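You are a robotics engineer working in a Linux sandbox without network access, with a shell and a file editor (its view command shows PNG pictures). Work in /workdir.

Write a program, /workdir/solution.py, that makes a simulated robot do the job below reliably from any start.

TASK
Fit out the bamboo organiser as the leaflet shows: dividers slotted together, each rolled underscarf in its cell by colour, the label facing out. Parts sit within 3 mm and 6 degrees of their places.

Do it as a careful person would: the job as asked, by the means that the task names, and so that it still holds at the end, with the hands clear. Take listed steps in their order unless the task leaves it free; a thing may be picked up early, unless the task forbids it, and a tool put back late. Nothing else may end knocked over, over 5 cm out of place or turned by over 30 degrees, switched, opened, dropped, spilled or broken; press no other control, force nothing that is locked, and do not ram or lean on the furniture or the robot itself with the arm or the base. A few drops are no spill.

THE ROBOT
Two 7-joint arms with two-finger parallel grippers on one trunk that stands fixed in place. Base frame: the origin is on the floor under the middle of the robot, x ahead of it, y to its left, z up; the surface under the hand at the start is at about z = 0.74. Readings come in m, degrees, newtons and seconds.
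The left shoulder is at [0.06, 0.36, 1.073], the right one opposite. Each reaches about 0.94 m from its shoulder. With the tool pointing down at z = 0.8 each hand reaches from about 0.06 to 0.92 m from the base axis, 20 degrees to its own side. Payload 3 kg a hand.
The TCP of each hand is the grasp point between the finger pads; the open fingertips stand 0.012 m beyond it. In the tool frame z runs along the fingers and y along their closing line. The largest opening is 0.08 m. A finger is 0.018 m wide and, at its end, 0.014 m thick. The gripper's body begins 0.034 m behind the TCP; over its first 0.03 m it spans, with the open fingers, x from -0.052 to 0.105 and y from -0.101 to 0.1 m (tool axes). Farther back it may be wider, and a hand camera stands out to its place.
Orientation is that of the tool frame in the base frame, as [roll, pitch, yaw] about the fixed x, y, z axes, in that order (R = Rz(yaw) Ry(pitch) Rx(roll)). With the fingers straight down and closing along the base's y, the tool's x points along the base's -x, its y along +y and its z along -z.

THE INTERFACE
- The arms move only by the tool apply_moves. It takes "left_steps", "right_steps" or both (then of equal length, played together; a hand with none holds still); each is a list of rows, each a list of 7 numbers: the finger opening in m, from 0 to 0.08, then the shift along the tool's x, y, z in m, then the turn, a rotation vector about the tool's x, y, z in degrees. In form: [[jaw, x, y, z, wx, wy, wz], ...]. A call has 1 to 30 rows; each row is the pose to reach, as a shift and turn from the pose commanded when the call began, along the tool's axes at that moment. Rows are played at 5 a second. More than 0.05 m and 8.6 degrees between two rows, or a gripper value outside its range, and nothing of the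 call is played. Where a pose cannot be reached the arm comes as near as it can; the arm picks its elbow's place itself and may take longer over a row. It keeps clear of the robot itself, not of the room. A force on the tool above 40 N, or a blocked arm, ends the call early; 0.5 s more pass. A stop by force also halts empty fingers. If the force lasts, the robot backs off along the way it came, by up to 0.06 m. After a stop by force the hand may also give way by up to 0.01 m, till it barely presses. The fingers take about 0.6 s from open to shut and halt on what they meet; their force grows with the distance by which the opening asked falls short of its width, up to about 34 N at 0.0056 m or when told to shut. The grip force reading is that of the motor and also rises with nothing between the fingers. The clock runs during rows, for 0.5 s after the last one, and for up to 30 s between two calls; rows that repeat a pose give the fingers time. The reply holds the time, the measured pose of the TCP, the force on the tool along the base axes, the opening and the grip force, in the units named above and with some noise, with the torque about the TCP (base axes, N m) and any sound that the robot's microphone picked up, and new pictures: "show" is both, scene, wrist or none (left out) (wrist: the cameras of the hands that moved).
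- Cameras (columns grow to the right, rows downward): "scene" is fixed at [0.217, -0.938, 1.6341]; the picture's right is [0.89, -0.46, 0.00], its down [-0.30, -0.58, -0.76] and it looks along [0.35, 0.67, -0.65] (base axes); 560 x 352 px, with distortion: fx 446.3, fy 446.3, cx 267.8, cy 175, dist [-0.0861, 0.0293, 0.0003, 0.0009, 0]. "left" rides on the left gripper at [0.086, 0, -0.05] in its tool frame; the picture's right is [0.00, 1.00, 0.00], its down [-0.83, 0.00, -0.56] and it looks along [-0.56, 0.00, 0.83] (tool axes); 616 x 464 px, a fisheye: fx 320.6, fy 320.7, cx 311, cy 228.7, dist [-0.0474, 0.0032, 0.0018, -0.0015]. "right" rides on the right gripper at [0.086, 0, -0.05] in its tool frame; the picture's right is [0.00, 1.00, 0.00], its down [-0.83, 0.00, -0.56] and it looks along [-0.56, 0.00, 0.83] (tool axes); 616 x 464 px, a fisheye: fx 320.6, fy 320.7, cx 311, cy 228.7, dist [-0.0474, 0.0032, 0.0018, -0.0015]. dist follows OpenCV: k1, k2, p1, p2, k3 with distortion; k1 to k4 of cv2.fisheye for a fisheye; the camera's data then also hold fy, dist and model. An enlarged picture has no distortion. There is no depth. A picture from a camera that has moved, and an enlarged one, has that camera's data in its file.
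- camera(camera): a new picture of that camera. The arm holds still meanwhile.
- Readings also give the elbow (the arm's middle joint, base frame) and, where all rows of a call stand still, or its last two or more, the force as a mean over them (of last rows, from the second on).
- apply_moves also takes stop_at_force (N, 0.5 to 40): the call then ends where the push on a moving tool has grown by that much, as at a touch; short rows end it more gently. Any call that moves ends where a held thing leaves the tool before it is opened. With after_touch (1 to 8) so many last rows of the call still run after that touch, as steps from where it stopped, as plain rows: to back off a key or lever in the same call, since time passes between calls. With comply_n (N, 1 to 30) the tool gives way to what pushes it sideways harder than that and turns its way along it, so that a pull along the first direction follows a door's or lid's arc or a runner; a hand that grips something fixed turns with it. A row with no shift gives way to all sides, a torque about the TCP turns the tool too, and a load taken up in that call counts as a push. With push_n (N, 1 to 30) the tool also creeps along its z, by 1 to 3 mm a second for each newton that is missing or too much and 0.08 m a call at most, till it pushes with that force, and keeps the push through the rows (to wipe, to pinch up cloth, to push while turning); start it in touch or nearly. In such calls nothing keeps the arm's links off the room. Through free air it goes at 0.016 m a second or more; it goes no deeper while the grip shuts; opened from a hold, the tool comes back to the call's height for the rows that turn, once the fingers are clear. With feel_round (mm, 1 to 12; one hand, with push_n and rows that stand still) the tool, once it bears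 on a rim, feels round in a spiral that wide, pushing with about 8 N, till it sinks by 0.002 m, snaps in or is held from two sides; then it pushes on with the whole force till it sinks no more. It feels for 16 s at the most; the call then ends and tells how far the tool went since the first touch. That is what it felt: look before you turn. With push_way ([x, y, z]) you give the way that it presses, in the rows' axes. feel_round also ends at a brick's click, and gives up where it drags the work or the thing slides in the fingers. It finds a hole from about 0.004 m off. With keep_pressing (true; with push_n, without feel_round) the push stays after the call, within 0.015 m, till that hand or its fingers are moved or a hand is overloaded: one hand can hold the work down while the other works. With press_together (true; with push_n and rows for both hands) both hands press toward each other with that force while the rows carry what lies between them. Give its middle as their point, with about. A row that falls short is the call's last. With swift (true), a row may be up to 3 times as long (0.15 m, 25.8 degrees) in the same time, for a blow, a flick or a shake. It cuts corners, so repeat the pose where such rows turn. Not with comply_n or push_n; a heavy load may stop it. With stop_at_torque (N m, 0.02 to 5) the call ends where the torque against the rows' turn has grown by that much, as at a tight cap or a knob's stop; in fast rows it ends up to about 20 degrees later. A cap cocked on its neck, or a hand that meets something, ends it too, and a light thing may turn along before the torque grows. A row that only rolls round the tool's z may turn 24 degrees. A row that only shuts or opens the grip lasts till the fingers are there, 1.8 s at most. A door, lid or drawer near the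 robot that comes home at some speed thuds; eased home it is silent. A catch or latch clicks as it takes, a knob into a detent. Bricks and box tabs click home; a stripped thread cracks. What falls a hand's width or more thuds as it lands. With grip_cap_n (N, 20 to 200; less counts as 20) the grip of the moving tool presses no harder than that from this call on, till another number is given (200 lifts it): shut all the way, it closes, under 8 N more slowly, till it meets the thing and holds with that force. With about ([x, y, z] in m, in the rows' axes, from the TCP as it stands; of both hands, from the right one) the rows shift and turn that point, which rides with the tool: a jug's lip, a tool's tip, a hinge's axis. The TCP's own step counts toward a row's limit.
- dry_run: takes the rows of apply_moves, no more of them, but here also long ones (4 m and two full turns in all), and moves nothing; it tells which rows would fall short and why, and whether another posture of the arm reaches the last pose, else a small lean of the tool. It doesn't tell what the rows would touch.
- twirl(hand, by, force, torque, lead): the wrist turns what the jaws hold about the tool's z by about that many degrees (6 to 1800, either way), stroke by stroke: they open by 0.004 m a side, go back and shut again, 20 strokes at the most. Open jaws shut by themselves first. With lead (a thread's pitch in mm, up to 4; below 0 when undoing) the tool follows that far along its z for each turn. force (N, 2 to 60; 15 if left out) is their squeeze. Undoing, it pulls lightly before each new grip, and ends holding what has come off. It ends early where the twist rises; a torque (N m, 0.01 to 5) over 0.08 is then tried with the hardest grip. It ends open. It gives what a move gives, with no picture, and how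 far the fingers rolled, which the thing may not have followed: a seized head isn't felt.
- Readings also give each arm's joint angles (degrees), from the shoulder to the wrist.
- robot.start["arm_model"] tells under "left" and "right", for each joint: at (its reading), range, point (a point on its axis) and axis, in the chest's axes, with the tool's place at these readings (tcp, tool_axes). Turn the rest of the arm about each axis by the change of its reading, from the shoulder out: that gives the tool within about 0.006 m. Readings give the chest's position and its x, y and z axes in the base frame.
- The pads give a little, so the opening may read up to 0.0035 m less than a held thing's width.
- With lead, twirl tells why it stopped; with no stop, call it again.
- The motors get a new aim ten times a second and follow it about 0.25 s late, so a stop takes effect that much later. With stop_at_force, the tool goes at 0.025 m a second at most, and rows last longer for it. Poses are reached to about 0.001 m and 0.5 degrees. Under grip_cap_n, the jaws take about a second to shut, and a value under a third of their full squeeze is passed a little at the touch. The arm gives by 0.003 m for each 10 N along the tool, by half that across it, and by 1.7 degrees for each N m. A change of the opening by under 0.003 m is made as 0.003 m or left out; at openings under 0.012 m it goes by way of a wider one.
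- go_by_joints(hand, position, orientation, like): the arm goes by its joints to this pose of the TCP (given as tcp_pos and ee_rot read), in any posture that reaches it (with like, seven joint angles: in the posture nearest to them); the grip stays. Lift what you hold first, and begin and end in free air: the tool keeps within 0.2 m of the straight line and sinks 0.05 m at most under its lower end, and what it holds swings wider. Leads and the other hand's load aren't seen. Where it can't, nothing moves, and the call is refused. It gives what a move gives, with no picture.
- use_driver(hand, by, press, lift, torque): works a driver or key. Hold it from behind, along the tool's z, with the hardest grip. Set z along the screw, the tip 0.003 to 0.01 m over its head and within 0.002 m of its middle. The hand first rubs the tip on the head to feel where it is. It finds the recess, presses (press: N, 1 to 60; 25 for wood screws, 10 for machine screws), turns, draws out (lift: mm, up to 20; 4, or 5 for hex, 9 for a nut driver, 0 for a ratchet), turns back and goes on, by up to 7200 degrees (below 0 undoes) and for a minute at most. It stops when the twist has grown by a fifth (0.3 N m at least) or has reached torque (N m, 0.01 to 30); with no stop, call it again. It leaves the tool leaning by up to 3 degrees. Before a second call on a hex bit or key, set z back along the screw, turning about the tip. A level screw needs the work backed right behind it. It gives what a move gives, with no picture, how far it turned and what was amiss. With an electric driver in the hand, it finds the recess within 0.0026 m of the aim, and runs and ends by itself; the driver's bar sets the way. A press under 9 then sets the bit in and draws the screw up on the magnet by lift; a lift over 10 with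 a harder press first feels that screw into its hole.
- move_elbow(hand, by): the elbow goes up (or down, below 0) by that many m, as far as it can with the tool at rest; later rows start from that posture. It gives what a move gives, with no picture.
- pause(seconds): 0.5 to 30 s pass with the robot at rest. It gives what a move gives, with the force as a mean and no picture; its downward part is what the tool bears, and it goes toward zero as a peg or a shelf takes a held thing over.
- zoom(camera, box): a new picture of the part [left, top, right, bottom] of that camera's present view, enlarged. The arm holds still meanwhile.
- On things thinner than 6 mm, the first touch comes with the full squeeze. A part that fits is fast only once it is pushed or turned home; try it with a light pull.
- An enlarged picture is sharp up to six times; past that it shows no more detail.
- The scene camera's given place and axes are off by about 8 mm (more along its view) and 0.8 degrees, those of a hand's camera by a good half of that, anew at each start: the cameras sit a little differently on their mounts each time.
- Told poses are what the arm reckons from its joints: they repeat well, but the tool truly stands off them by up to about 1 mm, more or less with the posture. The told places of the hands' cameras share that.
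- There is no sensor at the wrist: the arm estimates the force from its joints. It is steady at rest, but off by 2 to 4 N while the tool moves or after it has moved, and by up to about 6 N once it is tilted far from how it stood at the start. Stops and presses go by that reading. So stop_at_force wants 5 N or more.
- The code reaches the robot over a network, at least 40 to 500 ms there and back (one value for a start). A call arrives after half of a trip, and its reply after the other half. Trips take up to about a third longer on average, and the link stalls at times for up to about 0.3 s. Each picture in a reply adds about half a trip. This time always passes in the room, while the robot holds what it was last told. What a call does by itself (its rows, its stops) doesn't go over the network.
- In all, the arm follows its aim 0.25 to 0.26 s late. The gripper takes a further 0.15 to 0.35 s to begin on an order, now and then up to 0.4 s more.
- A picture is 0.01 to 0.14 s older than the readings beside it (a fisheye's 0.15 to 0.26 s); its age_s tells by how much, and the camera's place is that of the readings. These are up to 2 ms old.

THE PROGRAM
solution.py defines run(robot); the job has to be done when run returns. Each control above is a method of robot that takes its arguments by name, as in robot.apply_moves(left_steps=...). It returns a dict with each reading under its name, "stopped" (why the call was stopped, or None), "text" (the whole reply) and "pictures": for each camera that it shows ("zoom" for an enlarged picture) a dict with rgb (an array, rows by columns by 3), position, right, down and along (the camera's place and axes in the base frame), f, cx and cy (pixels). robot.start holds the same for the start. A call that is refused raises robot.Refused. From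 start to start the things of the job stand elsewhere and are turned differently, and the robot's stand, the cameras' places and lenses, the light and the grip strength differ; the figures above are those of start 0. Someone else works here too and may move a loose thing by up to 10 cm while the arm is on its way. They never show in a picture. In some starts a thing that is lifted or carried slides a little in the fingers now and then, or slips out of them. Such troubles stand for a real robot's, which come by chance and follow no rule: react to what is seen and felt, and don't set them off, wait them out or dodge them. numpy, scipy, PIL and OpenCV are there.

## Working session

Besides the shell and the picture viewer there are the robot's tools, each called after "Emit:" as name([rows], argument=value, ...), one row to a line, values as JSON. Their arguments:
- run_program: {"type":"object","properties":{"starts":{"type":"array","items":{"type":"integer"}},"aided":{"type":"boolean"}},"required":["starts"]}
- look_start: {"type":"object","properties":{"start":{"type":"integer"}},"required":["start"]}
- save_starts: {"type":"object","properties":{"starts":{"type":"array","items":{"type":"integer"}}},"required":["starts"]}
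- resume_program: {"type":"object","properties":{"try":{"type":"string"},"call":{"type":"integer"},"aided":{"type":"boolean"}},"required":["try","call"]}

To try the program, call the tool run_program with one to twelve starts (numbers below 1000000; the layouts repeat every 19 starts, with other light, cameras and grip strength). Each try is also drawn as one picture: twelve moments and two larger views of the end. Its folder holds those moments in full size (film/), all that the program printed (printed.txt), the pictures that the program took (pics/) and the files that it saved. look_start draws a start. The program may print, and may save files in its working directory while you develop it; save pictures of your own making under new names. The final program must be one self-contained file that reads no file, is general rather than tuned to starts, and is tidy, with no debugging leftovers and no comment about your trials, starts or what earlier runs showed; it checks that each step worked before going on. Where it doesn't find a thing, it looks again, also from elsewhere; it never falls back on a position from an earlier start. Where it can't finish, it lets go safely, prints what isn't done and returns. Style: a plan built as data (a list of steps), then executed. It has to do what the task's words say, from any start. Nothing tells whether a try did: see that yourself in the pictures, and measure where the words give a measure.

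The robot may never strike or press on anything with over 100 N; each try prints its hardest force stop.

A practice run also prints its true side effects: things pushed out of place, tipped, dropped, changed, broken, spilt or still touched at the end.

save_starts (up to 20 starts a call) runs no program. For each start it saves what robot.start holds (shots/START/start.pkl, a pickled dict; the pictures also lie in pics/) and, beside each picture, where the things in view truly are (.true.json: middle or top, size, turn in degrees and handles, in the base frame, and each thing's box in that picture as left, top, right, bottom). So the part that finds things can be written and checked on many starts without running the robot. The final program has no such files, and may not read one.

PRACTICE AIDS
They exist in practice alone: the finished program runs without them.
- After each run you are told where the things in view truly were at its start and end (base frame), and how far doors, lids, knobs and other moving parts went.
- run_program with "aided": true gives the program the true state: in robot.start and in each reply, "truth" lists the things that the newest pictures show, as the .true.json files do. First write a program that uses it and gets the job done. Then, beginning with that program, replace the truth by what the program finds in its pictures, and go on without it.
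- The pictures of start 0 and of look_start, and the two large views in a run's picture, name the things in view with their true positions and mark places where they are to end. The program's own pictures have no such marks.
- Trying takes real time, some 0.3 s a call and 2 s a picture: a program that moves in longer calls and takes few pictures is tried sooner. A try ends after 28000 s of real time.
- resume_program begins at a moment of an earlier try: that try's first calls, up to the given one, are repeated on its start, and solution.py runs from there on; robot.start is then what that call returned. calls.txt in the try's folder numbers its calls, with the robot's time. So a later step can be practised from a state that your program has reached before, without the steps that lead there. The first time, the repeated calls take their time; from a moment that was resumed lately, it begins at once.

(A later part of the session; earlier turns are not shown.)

```bash
cd /workdir; cat src/d_vis.py src/e_things.py
```

```text
# ---------------------------------------------------------------- seeing

class Outline:
    """Sample points on a shape's edges, each with its direction and the normals of the two faces there.

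    A crease shows when either face is turned to the eye, any other edge only as a contour.
    """

    def __init__(self, edges, spacing=4.0):
        self.edges, rows = edges, []
        for a, b, first, second, crease in edges:
            a, b = np.array(a, float), np.array(b, float)
            count = max(1, round(norm(b - a) / spacing)) if norm(b - a) > 4.5 or spacing > 3 else 3
            for share in (np.arange(count) + 0.5) / count:
                rows.append([a + share * (b - a), unit(b - a), first, second, [crease] * 3])
        rows = np.array(rows, float)
        self.points, self.ways, self.normals, self.crease = rows[:, 0], rows[:, 1], rows[:, 2:4], rows[:, 4, 0] > 0

    def shown(self, eye):
        first, second = ((normals * (eye - self.points)).sum(-1) > 0 for normals in np.swapaxes(self.normals, 0, 1))
        return np.where(self.crease, first | second, first != second)


def block_edges(spans, crease=False):
    edges, axes = [], np.eye(3)
    for k, i, j in product(range(3), (0, 1), (0, 1)):
        u, v = (k + 1) % 3, (k + 2) % 3
        corner = axes[u] * spans[2 * u + i] + axes[v] * spans[2 * v + j]
        edges.append((corner + axes[k] * spans[2 * k], corner + axes[k] * spans[2 * k + 1],
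                      axes[u] * (2 * i - 1), axes[v] * (2 * j - 1), crease))
    return edges


def drawn_edges(corners, normal):
    return [(a, b, normal, normal, True) for a, b in zip(corners, corners[1:])]


def moved_edges(edges, pose):
    return [(*transform(pose, [a, b]), pose[:3, :3] @ first, pose[:3, :3] @ second, crease)
            for a, b, first, second, crease in edges]


def rectangle_edges(half_x, half_y, z):
    return drawn_edges([(i * half_x, j * half_y, z) for i, j in ((1, 1), (-1, 1), (-1, -1), (1, -1), (1, 1))], UP)


def ring(radius, z, sides=40):
    turn = np.linspace(0, 2 * np.pi, sides + 1)
    return np.c_[radius * np.cos(turn), radius * np.sin(turn), np.full(sides + 1, z)]


def cylinder_edges(radius, height, bevel, sides, crease):
    """The sides and both shoulders of a cylinder with bevelled ends; the upper one may be a crease."""
    corners, shoulder = ring(1, 0, sides), UP * (height / 2 - bevel)
    facets, edges = unit(corners[1:] + corners[:-1]), []
    for a, b, out, following in zip(corners * radius, corners[1:] * radius, facets, np.roll(facets, -1, 0)):
        edges += [(a + shoulder, b + shoulder, out, unit(out + UP), crease), (a - shoulder, b - shoulder, out, unit(out - UP), False),
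                  (b - shoulder, b + shoulder, out, following, False)]
    return edges


class View:
    """A hand camera's picture with the pose that it was taken from."""

    def __init__(self, picture, arm):
        self.arm, self.hand = arm, arm.pose
        u, _, v = np.linalg.svd(np.array([picture["right"], picture["down"], picture["along"]]).T)
        self.told = frame(*transform(self.hand, CAMERA_IN_HAND))
        self.told[:3, :3] = u @ v
        self.focal = np.array([picture["f"], picture.get("fy", picture["f"])])
        self.centre = np.array([picture["cx"], picture["cy"]])
        self.lens = np.r_[np.asarray(picture["dist"])[::-1], 1.0]
        self.log = np.log(cv2.GaussianBlur(picture["rgb"].astype(np.float32), (0, 0), 0.7) + 8)
        self.width = arm.width
        self.masked = None

    @property
    def camera(self):
        return self.told @ frame(*self.arm.mount)

    def pixels(self, points):
        """Where points given in the camera's frame appear."""
        across = np.maximum(norm(points[..., :2], axis=-1), 1e-9)
        angle = np.minimum(np.arctan2(across, points[..., 2]), 1.3)
        return points[..., :2] * (angle * np.polyval(self.lens, angle ** 2) / across)[..., None] * self.focal + self.centre

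    def project(self, points):
        return self.pixels(transform(inv(self.camera), points))

    def rays(self, pixels):
        flat = (pixels - self.centre) / self.focal
        angle = radius = norm(flat, axis=-1, keepdims=True).clip(1e-9, 1.15)
        for _ in range(6):
            angle = radius / np.polyval(self.lens, angle ** 2)
        return np.concatenate([unit(flat) * np.sin(angle), np.cos(angle)], -1) @ self.camera[:3, :3].T

    def grid(self):
        """The middles of the picture's blocks of four by four pixels."""
        return np.mgrid[1.5:self.log.shape[1]:4, 1.5:self.log.shape[0]:4].T

    def clear(self, pixels):
        """Which pixels lie within the lens's circle and beside the hand itself."""
        if self.masked is None or not np.array_equal(self.masked[0], self.arm.mount):
            grid, eye = self.grid(), self.camera[:3, 3]
            hand = hand_solid(self.width, whole=False).at(self.hand)
            free = ~hand.hides(eye + 200 * self.rays(grid.reshape(-1, 2)), eye, 1.0).reshape(grid.shape[:2])
            free &= norm(grid - self.centre, axis=-1) < 300
            free = cv2.erode(free.astype(np.uint8), np.ones((3, 3)), borderValue=0)
            self.masked = self.arm.mount.copy(), free > 0
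        free = self.masked[1]
        return free[(pixels[..., 1] // 4).astype(int).clip(0, free.shape[0] - 1),
                    (pixels[..., 0] // 4).astype(int).clip(0, free.shape[1] - 1)]

    def sees(self, points, solids=()):
        seen = self.clear(self.project(points))
        near = ~seen & (norm(points - self.hand[:3, 3], axis=1) < 45)
        if near.any():
            seen[near] = ~hand_solid(self.width, whole=False).at(self.hand).hides(points[near], self.camera[:3, 3], -0.6)
        for solid in solids:
            if seen.any():
                seen[seen] = ~solid.hides(points[seen], self.camera[:3, 3], 0.7)
        return seen

    def sample(self, pixels):
        """The picture's logarithm at these pixels."""
        flat = pixels.reshape(-1, 2).astype(np.float32)
        rows = np.pad(flat, ((0, -len(flat) % 1024 + 1024), (0, 0))).reshape(-1, 1024, 2)
        values = cv2.remap(self.log, rows, None, cv2.INTER_LINEAR, borderMode=cv2.BORDER_REPLICATE)
        return values.reshape(-1, 3)[:len(flat)].reshape(pixels.shape[:-1] + (3,))

    def profiles(self, pixels, normals, reach):
        """The strength of edges that lie across each normal, at every half pixel out to the reach."""
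        offsets = np.arange(-2 * reach, 2 * reach + 1)[:, None, None] / 2
        along = np.arange(-2.0, 3.0)[:, None] * (normals[:, ::-1] * [-1, 1])[:, None, None]
        strips = np.exp(self.sample(pixels[:, None, None] + offsets * normals[:, None, None] + along)).mean(2)
        return 2 * norm(gaussian_filter1d(strips, 1.0, axis=1, order=1) / gaussian_filter1d(strips, 10.0, axis=1), axis=2)


def views_by(arm, views):
    return [view for view in views if view.arm is arm]


def saturate(strength):
    return strength / (strength + 0.07)


def edge_field(picture):
    """Each pixel's edge as a complex number: its strength, at twice its angle from the rows toward the columns."""
    slope = cv2.Sobel(picture, cv2.CV_32F, 1, 0) + 1j * cv2.Sobel(picture, cv2.CV_32F, 0, 1)
    doubled = -(slope ** 2).sum(-1) / 16
    return np.exp(1j * np.angle(doubled)) * saturate(np.sqrt(abs(doubled))) ** 2


def smoothed(picture, width):
    return gaussian_filter1d(gaussian_filter1d(picture, width, axis=0), width, axis=1)


@dataclass
class Fit:
    shift: np.ndarray
    support: float
    count: int
    error: np.ndarray


def fit(views, outline, relative, spread, solids=(), search=True):
    """Find the shift for which the outline lies on the edges in the pictures.

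    relative(shift, view) is the outline's pose in the view's camera frame, and spread is how far
    each number of the shift may be expected to be off. Support is the share of the edges found.
    """
    spread = np.asarray(spread, float)
    free = np.flatnonzero(spread)
    shift = np.zeros(len(spread))

    def measure(reach=None):
        parts = []
        for view in views:
            pose = relative(shift, view)
            chosen = outline.shown(inv(pose)[:3, 3])
            chosen[chosen] = view.sees(transform(view.camera @ pose, outline.points[chosen]), solids)
            points = outline.points[chosen]
            pixels = view.pixels(transform(pose, points))
            ways = unit(view.pixels(transform(pose, points + 0.2 * outline.ways[chosen])) - pixels)
            normals = ways[:, ::-1] * [-1, 1]
            slopes = [((view.pixels(transform(relative(shift + 0.01 * nudge, view), points)) - pixels) * normals).sum(1)
                      for nudge in np.diag(spread)[free]]
            parts.append((view, pixels, normals, 100 * np.transpose(slopes)))
        slopes = np.vstack([part[3] for part in parts])
        if len(slopes) < 6:
            return slopes, None
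        reach = reach or int(np.clip(2.5 * np.percentile(norm(slopes, axis=1), 97), 4, 45))
        return slopes, np.vstack([view.profiles(pixels, normals, reach) for view, pixels, normals, _ in parts])

    for width in (1.0, 0.25) if search else ():
        slopes, profiles = measure(None if width == 1 else 8)
        if profiles is not None:
            shift[free] += best_shift(saturate(profiles), slopes * width) * width * spread[free]
    for _ in range(3):
        slopes, profiles = measure(4)
        if profiles is None:
            return Fit(shift, 0.0, 0, spread)
        offsets, strengths = nearest_peaks(profiles)
        step, prior = np.zeros(len(free)), shift[free] / spread[free]
        for scale in (1.0, 0.6, 0.4, 0.4):
            weights = saturate(strengths) ** 2 / (1 + ((offsets - slopes @ step) / scale) ** 2) ** 2
            information = slopes.T @ (weights[:, None] * slopes) + np.eye(len(free))
            step = np.linalg.solve(information, slopes.T @ (weights * offsets) - prior)
        shift[free] += step * spread[free]
    found = (abs(offsets - slopes @ step) < 0.9) * np.clip(strengths / 0.06 - 0.3, 0, 1)
    error = spread.copy()
    error[free] *= np.sqrt(np.diag(inv(information)))
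    return Fit(shift, float(found.mean()), len(found), error)


def best_shift(profiles, slopes):
    """Search ever more narrowly for the shift that puts the most edge strength under the samples."""
    random = np.random.default_rng(0)
    keep = random.permutation(len(slopes))[:400]
    profiles, slopes = profiles[keep], slopes[keep]
    middle, size = profiles.shape[1] // 2, slopes.shape[1]
    weights = norm(slopes, axis=1) / norm(slopes, axis=1).sum()
    typical = weights @ norm(slopes, axis=1)
    trials = np.vstack([np.zeros(size), 1.2 * random.standard_normal((2500, size))])
    for width in (0.3, 0.15, 0.08, 0.04, 0.02):
        smooth = gaussian_filter1d(profiles, max(0.5, width * typical), axis=1)
        smooth -= gaussian_filter1d(profiles, 6 + 2 * width * typical, axis=1)
        smooth[:, [0, -1]] = 0
        columns = np.rint(middle + 2 * trials @ slopes.T).astype(int).clip(0, 2 * middle)
        scores = smooth[np.arange(len(slopes)), columns] @ weights * (1 - 0.01 * (trials ** 2).sum(1))
        best = trials[np.argsort(-scores)[:40]]
        trials = np.vstack([best, np.repeat(best, 30, 0) + 0.7 * width * random.standard_normal((1200, size))])
    return best[0]


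def nearest_peaks(profiles):
    """For each profile, the offset in pixels and the strength of the edge that lies nearest its middle."""
    offsets = (np.arange(profiles.shape[1]) - profiles.shape[1] // 2)[1:-1] / 2
    left, here, right = profiles[:, :-2], profiles[:, 1:-1], profiles[:, 2:]
    peaks = here * ((here > left) & (here >= right))
    rows, best = np.arange(len(here)), np.argmax(saturate(peaks) * np.exp(-offsets ** 2 / 5), 1)
    fine = (left - right)[rows, best] / np.minimum((left + right - 2 * here)[rows, best], -1e-9)
    return offsets[best] + fine.clip(-1, 1) / 4, peaks[rows, best]


def locate(views, outline, pose, spread, solids=(), search=True, about=None):
    """Fit an outline's pose near a guess. The spread is for x, y, z, yaw, pitch and roll of the frame
    given as about; by default that has the base's axes and lies at the guess."""
    about = frame(*pose[:3, 3]) if about is None else about
    rest = inv(about) @ pose
    result = fit(views, outline, lambda shift, view: inv(view.camera) @ about @ frame(*shift) @ rest, spread, solids, search)
    return about @ frame(*result.shift) @ rest, result


def colour_at(view, points, solids=()):
    """The typical colour at these points as logarithms, or None where most of them are hidden."""
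    seen = view.sees(points, solids)
    return np.median(view.sample(view.project(points[seen])), 0) - view.arm.tint if seen.mean() > 0.5 else None


def colour_distance(a, b):
    """How unlike two colours are; brightness counts for less than hue."""
    brighter = (a - b).mean(-1, keepdims=True)
    return norm(a - b - 0.86 * brighter, axis=-1)


class Level:
    """The pictures laid onto a level plane, where the edges that lie at its height agree."""

    STEP = 2.0

    def __init__(self, views, height, area):
        self.height, self.corner = height, np.array([area[0], area[2]], float)
        grid = np.moveaxis(np.mgrid[area[0]:area[1]:self.STEP, area[2]:area[3]:self.STEP], 0, -1)
        self.points = np.dstack([grid, np.full(grid.shape[:2], height)])
        edges, weight = 0, 0.5
        for view in views:
            pixels = view.project(self.points)
            steep = unit(view.camera[:3, 3] - self.points)[..., 2]
            seen = view.clear(pixels) * np.clip(4 * steep - 1.4, 0, 1)
            edges, weight = edges + seen * edge_field(view.sample(pixels)), weight + seen
        self.edges = smoothed(edges / weight, 0.7)

    def find(self, outline, yaws, count=1, apart=30.0):
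        """The best places for an outline's level edges at this height, as (score, x, y, yaw)."""
        top = abs(outline.points[:, 2] - outline.points[:, 2].max()) < 3
        top &= abs(outline.ways[:, 2]) < 0.1
        border = int(norm(outline.points[top, :2], axis=1).max() / self.STEP)
        shape = [cv2.getOptimalDFTSize(n + border) for n in self.edges.shape]
        spectrum = fft2(self.edges.astype(np.complex64), shape)
        scores = []
        for yaw in yaws:
            turn = frame(yaw=yaw)
            cells = np.rint(transform(turn, outline.points[top])[:, :2] / self.STEP).astype(int)
            ways = transform(turn, outline.ways[top])
            stencil = np.zeros(shape, np.complex64)
            np.add.at(stencil, tuple((cells % shape).T), (ways[:, 1] + 1j * ways[:, 0]) ** 2 / top.sum())
            scores.append(ifft2(spectrum * np.conj(fft2(stencil))).real[:self.edges.shape[0], :self.edges.shape[1]])
        best, turn = np.max(scores, 0), np.argmax(scores, 0)
        peaks = np.argwhere((best == maximum_filter(best, int(2 * apart / self.STEP) + 1)) & (best > 0.02))
        return sorted(((float(best[i, j]), *self.points[i, j, :2], yaws[turn[i, j]]) for i, j in peaks), reverse=True)[:count]


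# ---------------------------------------------------------------- the things

TABLE = 740.0
RIM = 50.0
HOLDER = 36.0
SHADE = np.array([-0.72, -0.77, -0.8])


@dataclass
class Grip:
    """The hand's pose in a part's frame, the width between the pads, how awkward it is, how much deeper
    the fingertips feel for what the part lies on, and how far the shutting fingers turn a leaning plate."""
    pose: np.ndarray
    width: float
    cost: float = 0.0
    deeper: float = 0.0
    askew: float = 0.0

    @property
    def rank(self):
        """Whether the hand comes from the part's top (1), its side (0) or its bottom (-1)."""
        return int(self.pose[2, 2] / 0.8)


@dataclass(eq=False)
class Kind:
    """A shape. That of a part also has a coarse sketch, marks that show its colour, the turns that leave it
    unchanged, its grips, its play once it is in its place, and how its marks darken when it stands upright."""
    solid: Solid
    outline: Outline
    sketch: Outline = None
    marks: np.ndarray = None
    turns: np.ndarray = None
    grips: list = None
    play: tuple = None
    shade: np.ndarray = 0.0

    def underside(self, pose):
        solid = self.solid.at(pose)
        return (solid.centres[:, 2] - solid.halves @ abs(solid.directions[:, 2])).min()


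@dataclass(eq=False)
class Thing:
    name: str
    kind: Kind
    colour: tuple = None
    home: "Thing" = None
    pose: np.ndarray = None
    sure: bool = False

    @property
    def solid(self):
        return self.kind.solid.at(self.pose)


@dataclass
class Hold:
    """A part with its pose in the hand's frame. Where that is in doubt, the part is better taken anew."""
    part: Thing
    pose: np.ndarray
    width: float
    doubtful: bool = False

    @property
    def grip(self):
        return Grip(inv(self.pose), self.width)


def plate_sketch(half_length, half_height, slots=()):
    corners = [(i * half_length, 0, j * half_height) for i, j in ((1, 1), (-1, 1), (-1, -1), (1, -1), (1, 1))]
    lines = [*zip(corners, corners[1:]), *(((x, 0, 0), (x, 0, z)) for x, z in slots)]
    return Outline([(a, b, (0, 1, 0), (0, -1, 0), True) for a, b in lines], 9.0)


def divider_kind(length, strips, slots):
    """A divider has a dark strip along its top. It is taken by its faces, by a corner where it leans on
    something, and by its edges where it lies flat."""
    half = length / 2
    edges = [edge for edge in block_edges((-half, half, -2, 2, -15, 18)) if edge[0][0] == edge[1][0] and edge[0][2] < 0]
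    edges += [edge for edge in block_edges((5 - half, half - 5, -2, 2, -20, 18)) if edge[0][0] != edge[1][0] and edge[0][2] < 0]
    for start, end in strips:
        edges += block_edges((start, end, -2.07, 2.07, 18, 20))
    marks = np.array([(x * half, 0, z) for z in (19, 9, -12) for x in (-0.9, -0.6, -0.15, 0.15, 0.6, 0.9)])
    grips = [Grip(frame(78 - half + aside, 0, 15, 0, pitch), 4, abs(pitch) / 5 + aside / 10)
             for aside in (0, 55) for pitch in (0, -10, -20, 10)]
    grips += [Grip(frame(78 - half + aside, 0, 22), 4, 8 + aside / 10) for aside in (0, 55)]
    places = [*product((7 - half, 78 - half, half - 7), (-25, 0)), (7 - half, 25)]
    grips += [Grip(frame(roll=flip) @ frame(x, 0, 13, 0, pitch, askew) @ frame(z=5), 4, 12 + abs(askew) / 4, askew=askew)
              for flip, (x, pitch), askew in product((0, 180), places, (-22, 0, 22))]
    grips += [Grip(frame(x, 12.5 * side, roll=-90 * side), 40, 5, 7) for x in (-60, -15, 15, 60) for side in (-1, 1)]
    return Kind(Solid.blocks((-half, half, -2, 2, -20, 20)), Outline(edges, 3.0), plate_sketch(half, 20, slots), marks,
                frames(0, 0, 0, (0, 180), 0, 0), grips, (0.4, 0.7, 4, 0.4, 3, 0), (marks[:, 2:] < 18) * SHADE)


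LONG = divider_kind(187, [(-93.2, -36.3), (-27.7, 27.7), (36.3, 93.2)], [(-32, 20), (32, 20)])
SHORT = divider_kind(160, [(-79.7, 79.7)], [(-27.5, -20), (27.5, -20)])
LABEL = Kind(Solid.blocks((-30, 30, -0.75, 0.75, -23, 23)), Outline(block_edges((-30, 30, -0.75, 0.75, -23, 23), True), 2.0),
             plate_sketch(30, 23), np.array(list(product((-24, -8, 8, 24), [0], (-17, 17)))), frames(0, 0, 0, 0, 0, 0),
             [Grip(frame(yaw=yaw) @ frame(29.5, 0, 24), 1.5) for yaw in (0, 180)], (1.5, 1, 4, 1, 5, 3), SHADE)
ROLL = Kind(Solid.cylinder(22.5, 68), Outline(cylinder_edges(23.1, 68, 5.1, 40, True)),
            Outline(cylinder_edges(23.5, 68, 3, 12, False), 14.0), np.array(list(product((-9, 9), (-9, 9), (-22, 22)))),
            frames(0, 0, 0, range(0, 360, 10), 0, (0, 180)),
            [*(Grip(frame(0, 0, 27, 0, pitch), 45, abs(pitch) / 10) for pitch in (0, -15, -30, 10, 20, 30)),
             *(Grip(frame(0, 0, 27, 0, pitch), 45, 5) for pitch in (-90, -75, -62, -45, 45, 62, 75, 90)),
             Grip(frame(pitch=90), 45), Grip(frame(roll=90), 68, 3)], (3, 3, 0, 0, 0, 0))
BOX = Kind(Solid.blocks((-102, 102, -88.5, 88.5, 0, 8), (-102, 102, -88.5, -80.5, 0, 50), (-102, 102, 80.5, 88.5, 0, 50),
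                        (-102, -94, -88.5, 88.5, 0, 50), (94, 102, -88.5, 88.5, 0, 50), (-35, 35, -94, -88, 9, 36)),
           Outline(rectangle_edges(102, 88.5, 50) + rectangle_edges(94, 80.5, 50)))

RACK_SLOTS = {"first long divider": (LONG, frame(0, 76, 25)), "second long divider": (LONG, frame(0, 38, 25)),
              "first short divider": (SHORT, frame(0, 0, 25)), "second short divider": (SHORT, frame(0, -38, 25)),
              "label": (LABEL, frame(0, -76, 28))}
RACK = Kind(Solid.blocks((-25, 25, -92, 92, 0, 5), (-25, 25, -92, -78, 0, 17), (-25, 25, 79, 92, 0, 17),
                         *((-25, 25, y + 3, y + 35, 0, 17) for y in (-76, -38, 0, 38))),
            Outline(rectangle_edges(25, 92, 17)))

SHEET_LEAN = frame(pitch=-26.8)
SHEET = Kind(Solid(transform(SHEET_LEAN, [[0, 0, 150]]) + [90, 0, 0], np.array([[100.0, 216, 155]]),
                   np.array([[1, 0, 0], [0, 1, 0], SHEET_LEAN[:3, 2]])),
             Outline(moved_edges(drawn_edges([(0, 210, 297), (0, 210, 0), (0, -210, 0), (0, -210, 297)], [-1, 0, 0]),
                                 SHEET_LEAN), 6.0))

COLOURS = {"white": (0.49, 0.61, 0.56), "tan": (0.40, 0.39, 0.18), "brown": (-0.21, -0.33, -0.48),
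           "pink": (0.42, 0.30, 0.31), "red": (0.18, -0.38, -0.36), "purple": (-0.13, -0.22, 0.13),
           "green": (-0.32, 0.04, -0.24), "blue": (-0.36, -0.07, 0.23), "black": (-0.47, -0.34, -0.34)}
STRIP, BAMBOO, GREY, CARD = (-0.75, -0.8, -0.92), (0.2, 0.1, -0.26), (0.38, 0.46, 0.42), (0.6, 0.66, 0.58)
PLATE_COLOURS = {LONG: [STRIP] * 6 + [BAMBOO] * 12, SHORT: [STRIP] * 6 + [GREY] * 12, LABEL: CARD}
ROLL_RIM = Outline(drawn_edges(ring(22, 0), UP))
ROLL_END = np.array([(x, y, 33.0) for x, y in product(range(-15, 16, 3), repeat=2) if x * x + y * y < 260])

LEAFLET = {"second long divider": frame(0, 27.5, 28), "first long divider": frame(0, -27.5, 28),
           "second short divider": frame(32, 0, 28, 90), "first short divider": frame(-32, 0, 28, 90),
           **{f"{colour} roll": frame(x, y, 42)
              for y, row in ((55, ("green", "blue", "black")), (0, ("pink", "red", "purple")), (-55, ("white", "tan", "brown")))
              for x, colour in zip((-64, 0, 64), row)},
           "label": frame(0, -90.3, 35)}


def line(length):
    return Outline(drawn_edges([(0, -length / 2, 0), (0, length / 2, 0)], UP))
```

```bash
cd /workdir; cat src/f_search.py src/g_table.py
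```

```text
# ---------------------------------------------------------------- looking for a strayed part

def one_per_cell(places, costs):
    """The index of the cheapest place in each cell of a unit grid, the cheapest first."""
    order = np.argsort(costs)
    return order[np.sort(np.unique(np.rint(places[order]), axis=0, return_index=True)[1])]


class Sighting:
    """A view with its edges, and with how far each line of sight goes before it meets something known."""

    def __init__(self, view, solids):
        self.view, self.eye = view, view.camera[:3, 3]
        grid = view.grid()
        depth = np.min([solid.entry(self.eye, view.rays(grid.reshape(-1, 2)), 1.5) for solid in solids], 0)
        self.depth = depth.reshape(grid.shape[:2]) * np.where(view.clear(grid), 1, -1)
        self.edges = smoothed(edge_field(view.log), 2.0)

    def read(self, points):
        """The pixels of the points, whether they are in sight, and the edges there."""
        pixels = self.view.project(points)
        columns, rows = np.moveaxis(np.rint(pixels).astype(int).clip(0, np.array(self.edges.shape[::-1]) - 1), -1, 0)
        return pixels, norm(points - self.eye, axis=-1) < self.depth[rows // 4, columns // 4], self.edges[rows, columns]


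class Search:
    """Tries very many poses of a part against a few views. It cannot be where the firm solids are, but
    it may have pushed the loose ones a little aside."""

    TRIALS = 30000

    def __init__(self, part, views, firm, loose):
        self.part, self.kind, self.views, self.firm, self.loose = part, part.kind, views, firm, loose
        self.sightings = [Sighting(view, firm + loose) for view in views]
        self.random = np.random.default_rng(0)

    def unlikeness(self, marks, upright=0.0):
        """How far the colours seen at each set of marks are from the part's."""
        total, count, colours = 0.18, 0.7, self.part.colour + self.kind.shade * np.square(upright)
        for sighting in self.sightings:
            pixels, seen, _ = sighting.read(marks)
            distances = colour_distance(sighting.view.sample(pixels) - sighting.view.arm.tint, colours)
            total, count = total + seen * np.minimum(distances, 0.5), count + seen
        return (total / count).mean(1)

    def score(self, poses):
        """How well each pose lays the part's sketch on edges and its marks on their colours."""
        sketch, total, count = self.kind.sketch, 0, 0
        points, ways = transform(poses, sketch.points), sketch.ways @ np.swapaxes(poses[:, :3, :3], 1, 2)
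        for sighting in self.sightings:
            shown = sketch.shown(transform(inv(poses), sighting.eye[None]))
            pixels, seen, edges = sighting.read(points[shown])
            way = unit(sighting.view.project(points[shown] + ways[shown]) - pixels) @ [1, -1j]
            owners = np.nonzero(shown)[0]
            total = total + np.bincount(owners, seen * (edges * way ** 2).real, len(poses))
            count = count + np.bincount(owners, 0.5 + 0.5 * seen, len(poses))
        unlike = self.unlikeness(transform(poses, self.kind.marks), 1 - abs(poses[:, 2:3, 1:2]))
        return total / count * np.exp(-unlike / 0.2)

    def fitting(self, poses, slack):
        """Which poses rest on something and take up no other thing's room."""
        firm, loose = (self.kind.solid.gaps(poses, solids) for solids in (self.firm, self.loose))
        fits = (firm > -slack) & (np.minimum(firm, loose) < 3 + slack)
        for solid in self.loose:
            fits &= (self.kind.solid.gaps(poses, [solid]) > -slack) | (norm(poses[:, :3, 3] - solid.centres, axis=1) > 12)
        return fits

    def roll_trials(self, points):
        """Poses, mostly standing or lying, round the points that look most like the roll."""
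        points, count = points[np.argsort(self.unlikeness(points[:, None]))[:self.TRIALS]], self.TRIALS
        pitch = np.where(self.random.random(count) < 0.6, self.random.choice([0, 90], count), self.random.uniform(0, 90, count))
        return frame(*points.T, self.random.uniform(0, 360, count), pitch)

    def plate_trials(self, points):
        """Poses with a long edge through points at which the edges of all views agree on one direction."""
        strengths = sum(seen * np.sqrt(abs(edges)) for _, seen, edges in (sighting.read(points) for sighting in self.sightings))
        points, planes = points[np.argsort(-strengths)[:2 * self.TRIALS]], 0
        for sighting in self.sightings:
            pixels, seen, edges = sighting.read(points)
            onward = sighting.view.rays(pixels + np.c_[np.cos(np.angle(edges) / 2), np.sin(np.angle(edges) / 2)])
            normals = unit(np.cross(points - sighting.eye, onward))
            planes = planes + np.sqrt(seen * abs(edges))[:, None, None] * normals[:, :, None] * normals[:, None]
        values, vectors = np.linalg.eigh(planes)
        chosen = np.repeat(one_per_cell(points / 14, 60 * values[:, 0] - values.sum(1))[:self.TRIALS // 50], 50)
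        x, y, z = vectors[chosen, :, 0].T
        along, turn, side = self.random.uniform(-1, 1, (3, len(chosen)))
        edge = frame(*points[chosen].T, np.degrees(np.arctan2(y, x)), np.degrees(np.arcsin(z)), 115 * turn)
        length, _, height = self.kind.solid.halves[0]
        return edge @ frame(along * length, 0, -height, roll=180 * (side > 0.2))

    def find(self, middle):
        """The part's pose, at rest within 170 mm of the middle, or None."""
        round_part = self.kind is ROLL
        points = self.random.uniform([-170, -170, 20 * round_part], [170, 170, 125], (20 * self.TRIALS, 3)) + [*middle, TABLE]
        poses = self.roll_trials(points) if round_part else self.plate_trials(points)
        poses = np.concatenate([poses, frame(z=-np.arange(120.0)) @ self.part.pose])
        spread, slack = (np.array([5, 5, 5, 0, 12, 12]), 7) if round_part else (np.array([14, 2.5, 2.5, 2, 2, 20]), 3)
        for size in (1, 1, 0.7, 0.5, 0.3, 0.2):
            scores = np.concatenate([self.score(batch) for batch in np.array_split(poses, 10)])
            order = np.argsort(-scores)[:1500]
            order = order[self.fitting(poses[order], slack + 7 * size)]
            order = order[one_per_cell(np.c_[poses[order, :3, 3] / (4 + 8 * size), poses[order, :3, 2]], -scores[order])[:60]]
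            if not len(order):
                return None
            best = poses[order]
            changes = size * spread * self.random.standard_normal((60 * len(best), 6))
            poses = np.concatenate([best, np.repeat(best, 60, 0) @ frame(*changes.T)])
        found = []
        for pose, score in zip(best[:12], scores[order]):
            for size in (0.4, 0.16):
                pose, result = locate(self.views, self.kind.outline, pose, size * spread, self.firm[1:] + self.loose, about=pose)
            if result.support > 0.5 and score > 0.1 and self.fitting(pose[None], slack)[0]:
                found.append((result.support * score, pose))
        note("cand", *[(round(float(s), 3), numbers(p).round().tolist()) for s, p in sorted(found, key=lambda f: -f[0])[:1]], scores[order[0]].round(2))
        return max(found, key=lambda pair: pair[0])[1] if found else None


# ---------------------------------------------------------------- what is where

BOX_CREEP = (1.5, 1.5, 0.3, 0.6, 0, 0)


class Table:
    """What is known of the things on the table, and how it is read from pictures."""

    def __init__(self, arms):
        self.arms = arms
        self.fixtures = [Solid.blocks((150, 1400, -1200, 900, 600, TABLE - 3))]
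        self.box, self.rack = Thing("box", BOX), Thing("rack", RACK)
        self.plates = [Thing(name, kind, PLATE_COLOURS[kind], self.rack) for name, (kind, _) in RACK_SLOTS.items()]
        self.rolls = [Thing(f"{name} roll", ROLL, colour) for name, colour in COLOURS.items()]
        self.parts = {part.name: part for part in self.plates + self.rolls}

    def nearer_arm(self, spot):
        return next(arm for arm in self.arms if arm.side == ("right" if spot[1] < 80 else "left"))

    def holder(self, part):
        return next((arm for arm in self.arms if arm.held and arm.held.part is part), None)

    def things(self, *without, sure=True):
        """The things that are in no hand and are known to stand where they were last seen, or else are not."""
        return [thing for thing in (self.box, self.rack, *self.parts.values())
                if thing.sure == sure and thing not in without and not self.holder(thing)]

    def solids(self, *without):
        return [thing.solid for thing in self.things(*without)] + [
            arm.held.part.kind.solid.at(arm.pose @ arm.held.pose)
            for arm in self.arms if arm.held and arm.held.part not in without]

    def settle(self, thing, pose):
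        """Note a thing's pose; what stands in it goes along."""
        for part in self.parts.values():
            if part.home is thing:
                part.pose = pose @ inv(thing.pose) @ part.pose
        thing.pose, thing.sure = pose, True

    def find_box(self, views, facing=0.0):
        """The box by its rim, which leaves a half turn open."""
        level = Level(views, TABLE + RIM, (250, 1000, -300, 500))
        for score, x, y, yaw in level.find(BOX.outline, facing + np.arange(-90, 90, 2.0)):
            if score > 0.27:
                return self.settle(self.box, frame(x, y, TABLE, yaw))
        raise Setback("the box is not to be seen")

    def calibrate(self, arm, views, trust):
        """Find how the hand's camera sits on its mount, and the box with it, from views of the rim."""
        box = self.box.pose
        rows, sides = [np.diag(1 / np.r_[trust, trust, 0.01, 8, 8, 8])], [np.zeros(6)]
        for view in views:
            pose, result = locate([view], BOX.outline, box, (10, 10, 10, 1.5, 0, 0))
            if result.support > 0.6:
                weight = 1 / (0.5 + norm(result.error[:3])) ** 2
                rows.append(weight * np.c_[np.eye(3), -view.told[:3, :3]])
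                sides.append(weight * (pose - box)[:3, 3])
        shifts = np.linalg.lstsq(np.vstack(rows), np.concatenate(sides), rcond=None)[0]
        box, arm.mount = frame(*shifts[:3]) @ box, arm.mount + np.r_[shifts[3:], 0, 0, 0]
        for spread, search in ((1.0, True), (3.0, False), (3.0, False)):
            mount = arm.mount
            result = fit(views, BOX.outline,
                         lambda shift, view: inv(view.told @ frame(*mount + shift[:6])) @ box @ frame(*shift[6:]),
                         spread * np.array([2, 2, 2, 0.4, 0.4, 0.4, 1.5, 1.5, 0, 0.7]), search=search)
            box, arm.mount = box @ frame(*result.shift[6:]), mount + result.shift[:6]
        if result.support < 0.65:
            raise Setback(f"the {arm.side} camera's views of the box do not agree")
        self.settle(self.box, box)

    def find_holder(self, views):
        """Turn the box's frame so that the wall with the brass posts of the label holder lies toward -y."""
        xs = np.arange(-44, 45)
        patch = np.array([[(x, -93, z) for z in range(16, 33, 2)] for x in xs], float)
        evidence = {}
        for yaw in (0, 180):
            side = self.box.pose @ frame(yaw=yaw)
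            points = transform(side, patch)
            facing = [(-unit(transform(inv(side), view.camera[:3, 3]) - patch[44, 4])[1], view) for view in views
                      if view.sees(points.reshape(-1, 3), self.solids(self.box)).all()]
            square, view = max(facing, key=lambda pair: pair[0], default=(0, None))
            if square > 0.28:
                warmth = view.sample(view.project(points)).mean(1) @ [1, 0, -1]
                evidence[yaw] = warmth[abs(abs(xs) - 30) < 4].mean() - warmth[abs(abs(xs) - 30) > 8].mean() - 0.17
        if not evidence or len(evidence) == 2 and evidence[0] * evidence[180] > 0:
            raise Setback("the label holder is not to be seen")
        if evidence.get(180, 0) > evidence.get(0, 0):
            self.box.pose = self.box.pose @ frame(yaw=180)

    def find_fixtures(self, views):
        """The standing leaflet, and the walls at the table's far and left edges."""
        level = Level(views, TABLE, (350, 1250, -500, 800))
        feet = (frame(x, y, TABLE, yaw) for _, x, y, yaw in level.find(line(420), np.arange(-16.0, 17), 20, 40) if 700 < x < 1100)
        fits = (locate(views, SHEET.outline, foot, (4, 25, 0, 1, 0, 0)) for foot in feet)
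        sheet = next((pose for pose, result in fits if result.support > 0.33), None)
        if sheet is None:
            raise Setback("the leaflet is not to be seen")
        far = [x for _, x, _, _ in level.find(line(140), [0], 300) if x > sheet[0, 3] + 170]
        left = [y for _, _, y, _ in level.find(line(500), np.arange(86.0, 95), 20, 60) if y > 400]
        if not (far and left):
            raise Setback("the table's edges are not to be seen")
        self.fixtures[1:] = [SHEET.solid.at(sheet), Solid.blocks((far[0] - 10, 1500, -1200, 900, 600, 2000)),
                             Solid.blocks((0, 1500, left[0] - 6, 1200, 600, 2000))]
        for arm in self.arms:
            arm.elbow_limit = left[0] - 135

    def find_rack(self, views):
        """The rack by the plates that still stand in it."""
        plates = [plate for plate in self.plates if plate.home is self.rack]
        tops, whole = ([edge for plate in chosen for edge in moved_edges(plate.kind.outline.edges, RACK_SLOTS[plate.name][1])]
                       for chosen in ([plate for plate in plates if plate.kind is not LABEL] or plates, plates))
        tops, whole = Outline(tops, 3.0), Outline(whole + RACK.outline.edges, 3.0)
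        level = Level(views, TABLE + tops.points[:, 2].max(), (300, 1000, 0, 680))
        trials = [locate(views, whole, frame(x, y, TABLE, yaw), (3, 3, 0, 1, 0, 0))
                  for _, x, y, yaw in level.find(tops, np.arange(-180, 180, 2.0), 4, 15)]
        pose, result = max(trials, key=lambda trial: trial[1].support, default=(None, None))
        if not result or result.support < 0.45:
            raise Setback("the rack is not to be seen")
        self.rack.pose, self.rack.sure = pose, True
        for plate in plates:
            plate.pose, plate.sure = pose @ RACK_SLOTS[plate.name][1], True

    def roll_colour(self, views, pose, solids=()):
        colours = [colour_at(view, transform(pose, ROLL_END), solids) for view in views]
        colours = [colour for colour in colours if colour is not None]
        return np.median(colours, 0) if colours else None

    def upright_rolls(self, views):
        """The poses and colours of the things that look most like standing rolls."""
        found, taken = [], self.fixtures[1:] + self.solids()
        for _, x, y, _ in Level(views, TABLE + 64, (270, 1000, -470, 250)).find(ROLL_RIM, [0], 30, 18):
            pose = frame(x, y, TABLE + 34)
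            if len(found) < len(self.rolls) and ROLL.solid.gaps(pose[None], taken)[0] > -10:
                pose, result = locate(views, ROLL.outline, pose, (2, 2, 0, 0, 0, 0), taken)
                colour = self.roll_colour(views, pose)
                if result.support > 0.42 and colour is not None:
                    found.append((pose, colour))
                    taken.append(ROLL.solid.at(pose))
        return found

    def find_rolls(self, views):
        """All nine rolls, named by their colours, and with them each camera's tint."""
        for roll in self.rolls:
            roll.sure = False
        found = self.upright_rolls([view for view in views if view.arm.side == "right"])
        if len(found) < len(self.rolls):
            raise Setback(f"only {len(found)} of the rolls are to be seen")
        poses, colours = map(np.array, zip(*found))
        palette = np.array(list(COLOURS.values()))
        distances = colour_distance(palette[:, None], colours - colours.mean(0))
        for roll, match in zip(self.rolls, linear_sum_assignment(distances ** 2)[1]):
            roll.pose, roll.sure = poses[match], True
        if max(distances[linear_sum_assignment(distances ** 2)]) > 0.25:
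            raise Setback("the rolls' colours are not those of the leaflet")
        for arm in self.arms:
            own = [view for view in views if view.arm is arm]
            seen = [(self.roll_colour(own, roll.pose, self.solids(roll)), roll) for roll in self.rolls]
            arm.tint = arm.tint + np.median([colour - roll.colour for colour, roll in seen if colour is not None], 0)

    def review_rolls(self, view):
        """Notice the rolls that no longer stand on the table where they did."""
        for roll in self.things():
            if (roll.kind is ROLL and not roll.home and roll.pose[2, 2] > 0.99
                    and unit(view.camera[:3, 3] - roll.pose[:3, 3])[2] > 0.55):
                colour = self.roll_colour([view], roll.pose, self.solids(roll))
                if colour is not None and colour_distance(colour, roll.colour) > 0.15:
                    self.confirm(roll, [view], (2, 2, 0, 0, 0, 0), 0.4)

    def confirm(self, thing, views, spread, least=0.5, about=None):
        """Fit a thing near where it is believed to be. True if it is there."""
        pose, result = locate(views, thing.kind.outline, thing.pose, spread, self.solids(thing), about=about)
        thing.sure = result.support > least
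        if thing.sure:
            self.settle(thing, pose)
        return thing.sure

    def sits(self, part, views, within=2.2):
        """Whether the part is seen to sit in its place."""
        goal = self.box.pose @ LEAFLET[part.name]
        pose, result = locate(views, part.kind.outline, goal, part.kind.play, self.solids(part), about=goal)
        error = numbers(inv(goal) @ pose)
        note("check", part.name, round(result.support, 2), result.count, error.round(1))
        part.sure = result.support > 0.45 and norm(error[:2]) < within and abs(error[2]) < 4.5 and abs(error[3:]).max() < 5
        part.pose, part.home = (pose, self.box) if part.sure else (part.pose, None)
        return part.sure

    def leans_in_slot(self, plate, views):
        """Whether the plate is seen in its slot of the rack, where it may have been knocked aslant."""
        spread, pivot = (2, 0.7, 0.5, 0.7, 0, 2), self.rack.pose @ RACK_SLOTS[plate.name][1] @ frame(z=-15)
        fits = [locate(views, plate.kind.outline, pose, spread, self.solids(plate), about=pose)
                for pose in pivot @ frames(0, 0, 0, 0, 0, (0, -8, 8, -16, 16)) @ frame(z=15)]
        note("lean", plate.name, [(round(r.support, 2), numbers(inv(pivot) @ p).round(1).tolist()) for p, r in fits])
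        pose, result = max(fits, key=lambda pair: pair[1].support)
        plate.pose, plate.sure = pose, result.support > 0.5
        return plate.sure

    def straighten(self, part, views):
        """A part that was found nearly upright or flat, or nearly on the table, is taken to be just that."""
        values = numbers(part.pose)
        leans = wrap(values[4:], 90)
        if abs(values[4]) < 45:
            values[4:] -= leans * (abs(leans) < (4, 7))
        height = part.kind.underside(frame(*values)) - TABLE
        values[2] -= height * (abs(height) < 4)
        if part.kind.solid.gaps(frame(*values)[None], self.solids(part))[0] > -3:
            part.pose = frame(*values)
            self.confirm(part, views, (1, 1, abs(height) >= 4, 0.5, 0, 0), 0.4)

    def find_again(self, thing, views, middle):
        """Look for a thing in views of the table round the middle. True if it is found."""
        if thing is self.box:
            with suppress(Setback):
                self.find_box(views, numbers(thing.pose)[3])
            return self.confirm(thing, views, (3, 3, 0.3, 1.5, 0, 0))
        if thing.home is self.rack and not self.leans_in_slot(thing, views):
            with suppress(Setback):
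                self.find_rack(views)
                self.leans_in_slot(thing, views)
        if thing.sure:
            return True
        thing.home = None
        if norm((thing.pose - self.box.pose @ LEAFLET[thing.name])[:2, 3]) < 30:
            if self.confirm(self.box, views, BOX_CREEP) and self.sits(thing, views):
                return True
        top, sheet, *walls = self.fixtures
        firm = [top, sheet.at(frame(0 if thing.kind is ROLL else -25)), *walls, *self.solids(thing, *self.plates)]
        pose = Search(thing, views, firm, [plate.solid for plate in self.things(thing) if plate in self.plates]).find(middle)
        if pose is None:
            return False
        if thing.kind in (ROLL, LABEL):
            pose = max(pose @ frames(0, 0, 0, (0, 180), 0, (0, 180)), key=lambda alike: (alike * thing.pose)[:3, :3].sum())
        self.settle(thing, pose)
        self.straighten(thing, views)
        note("found", thing.name, numbers(thing.pose).round(1), thing.sure)
        return thing.sure
```

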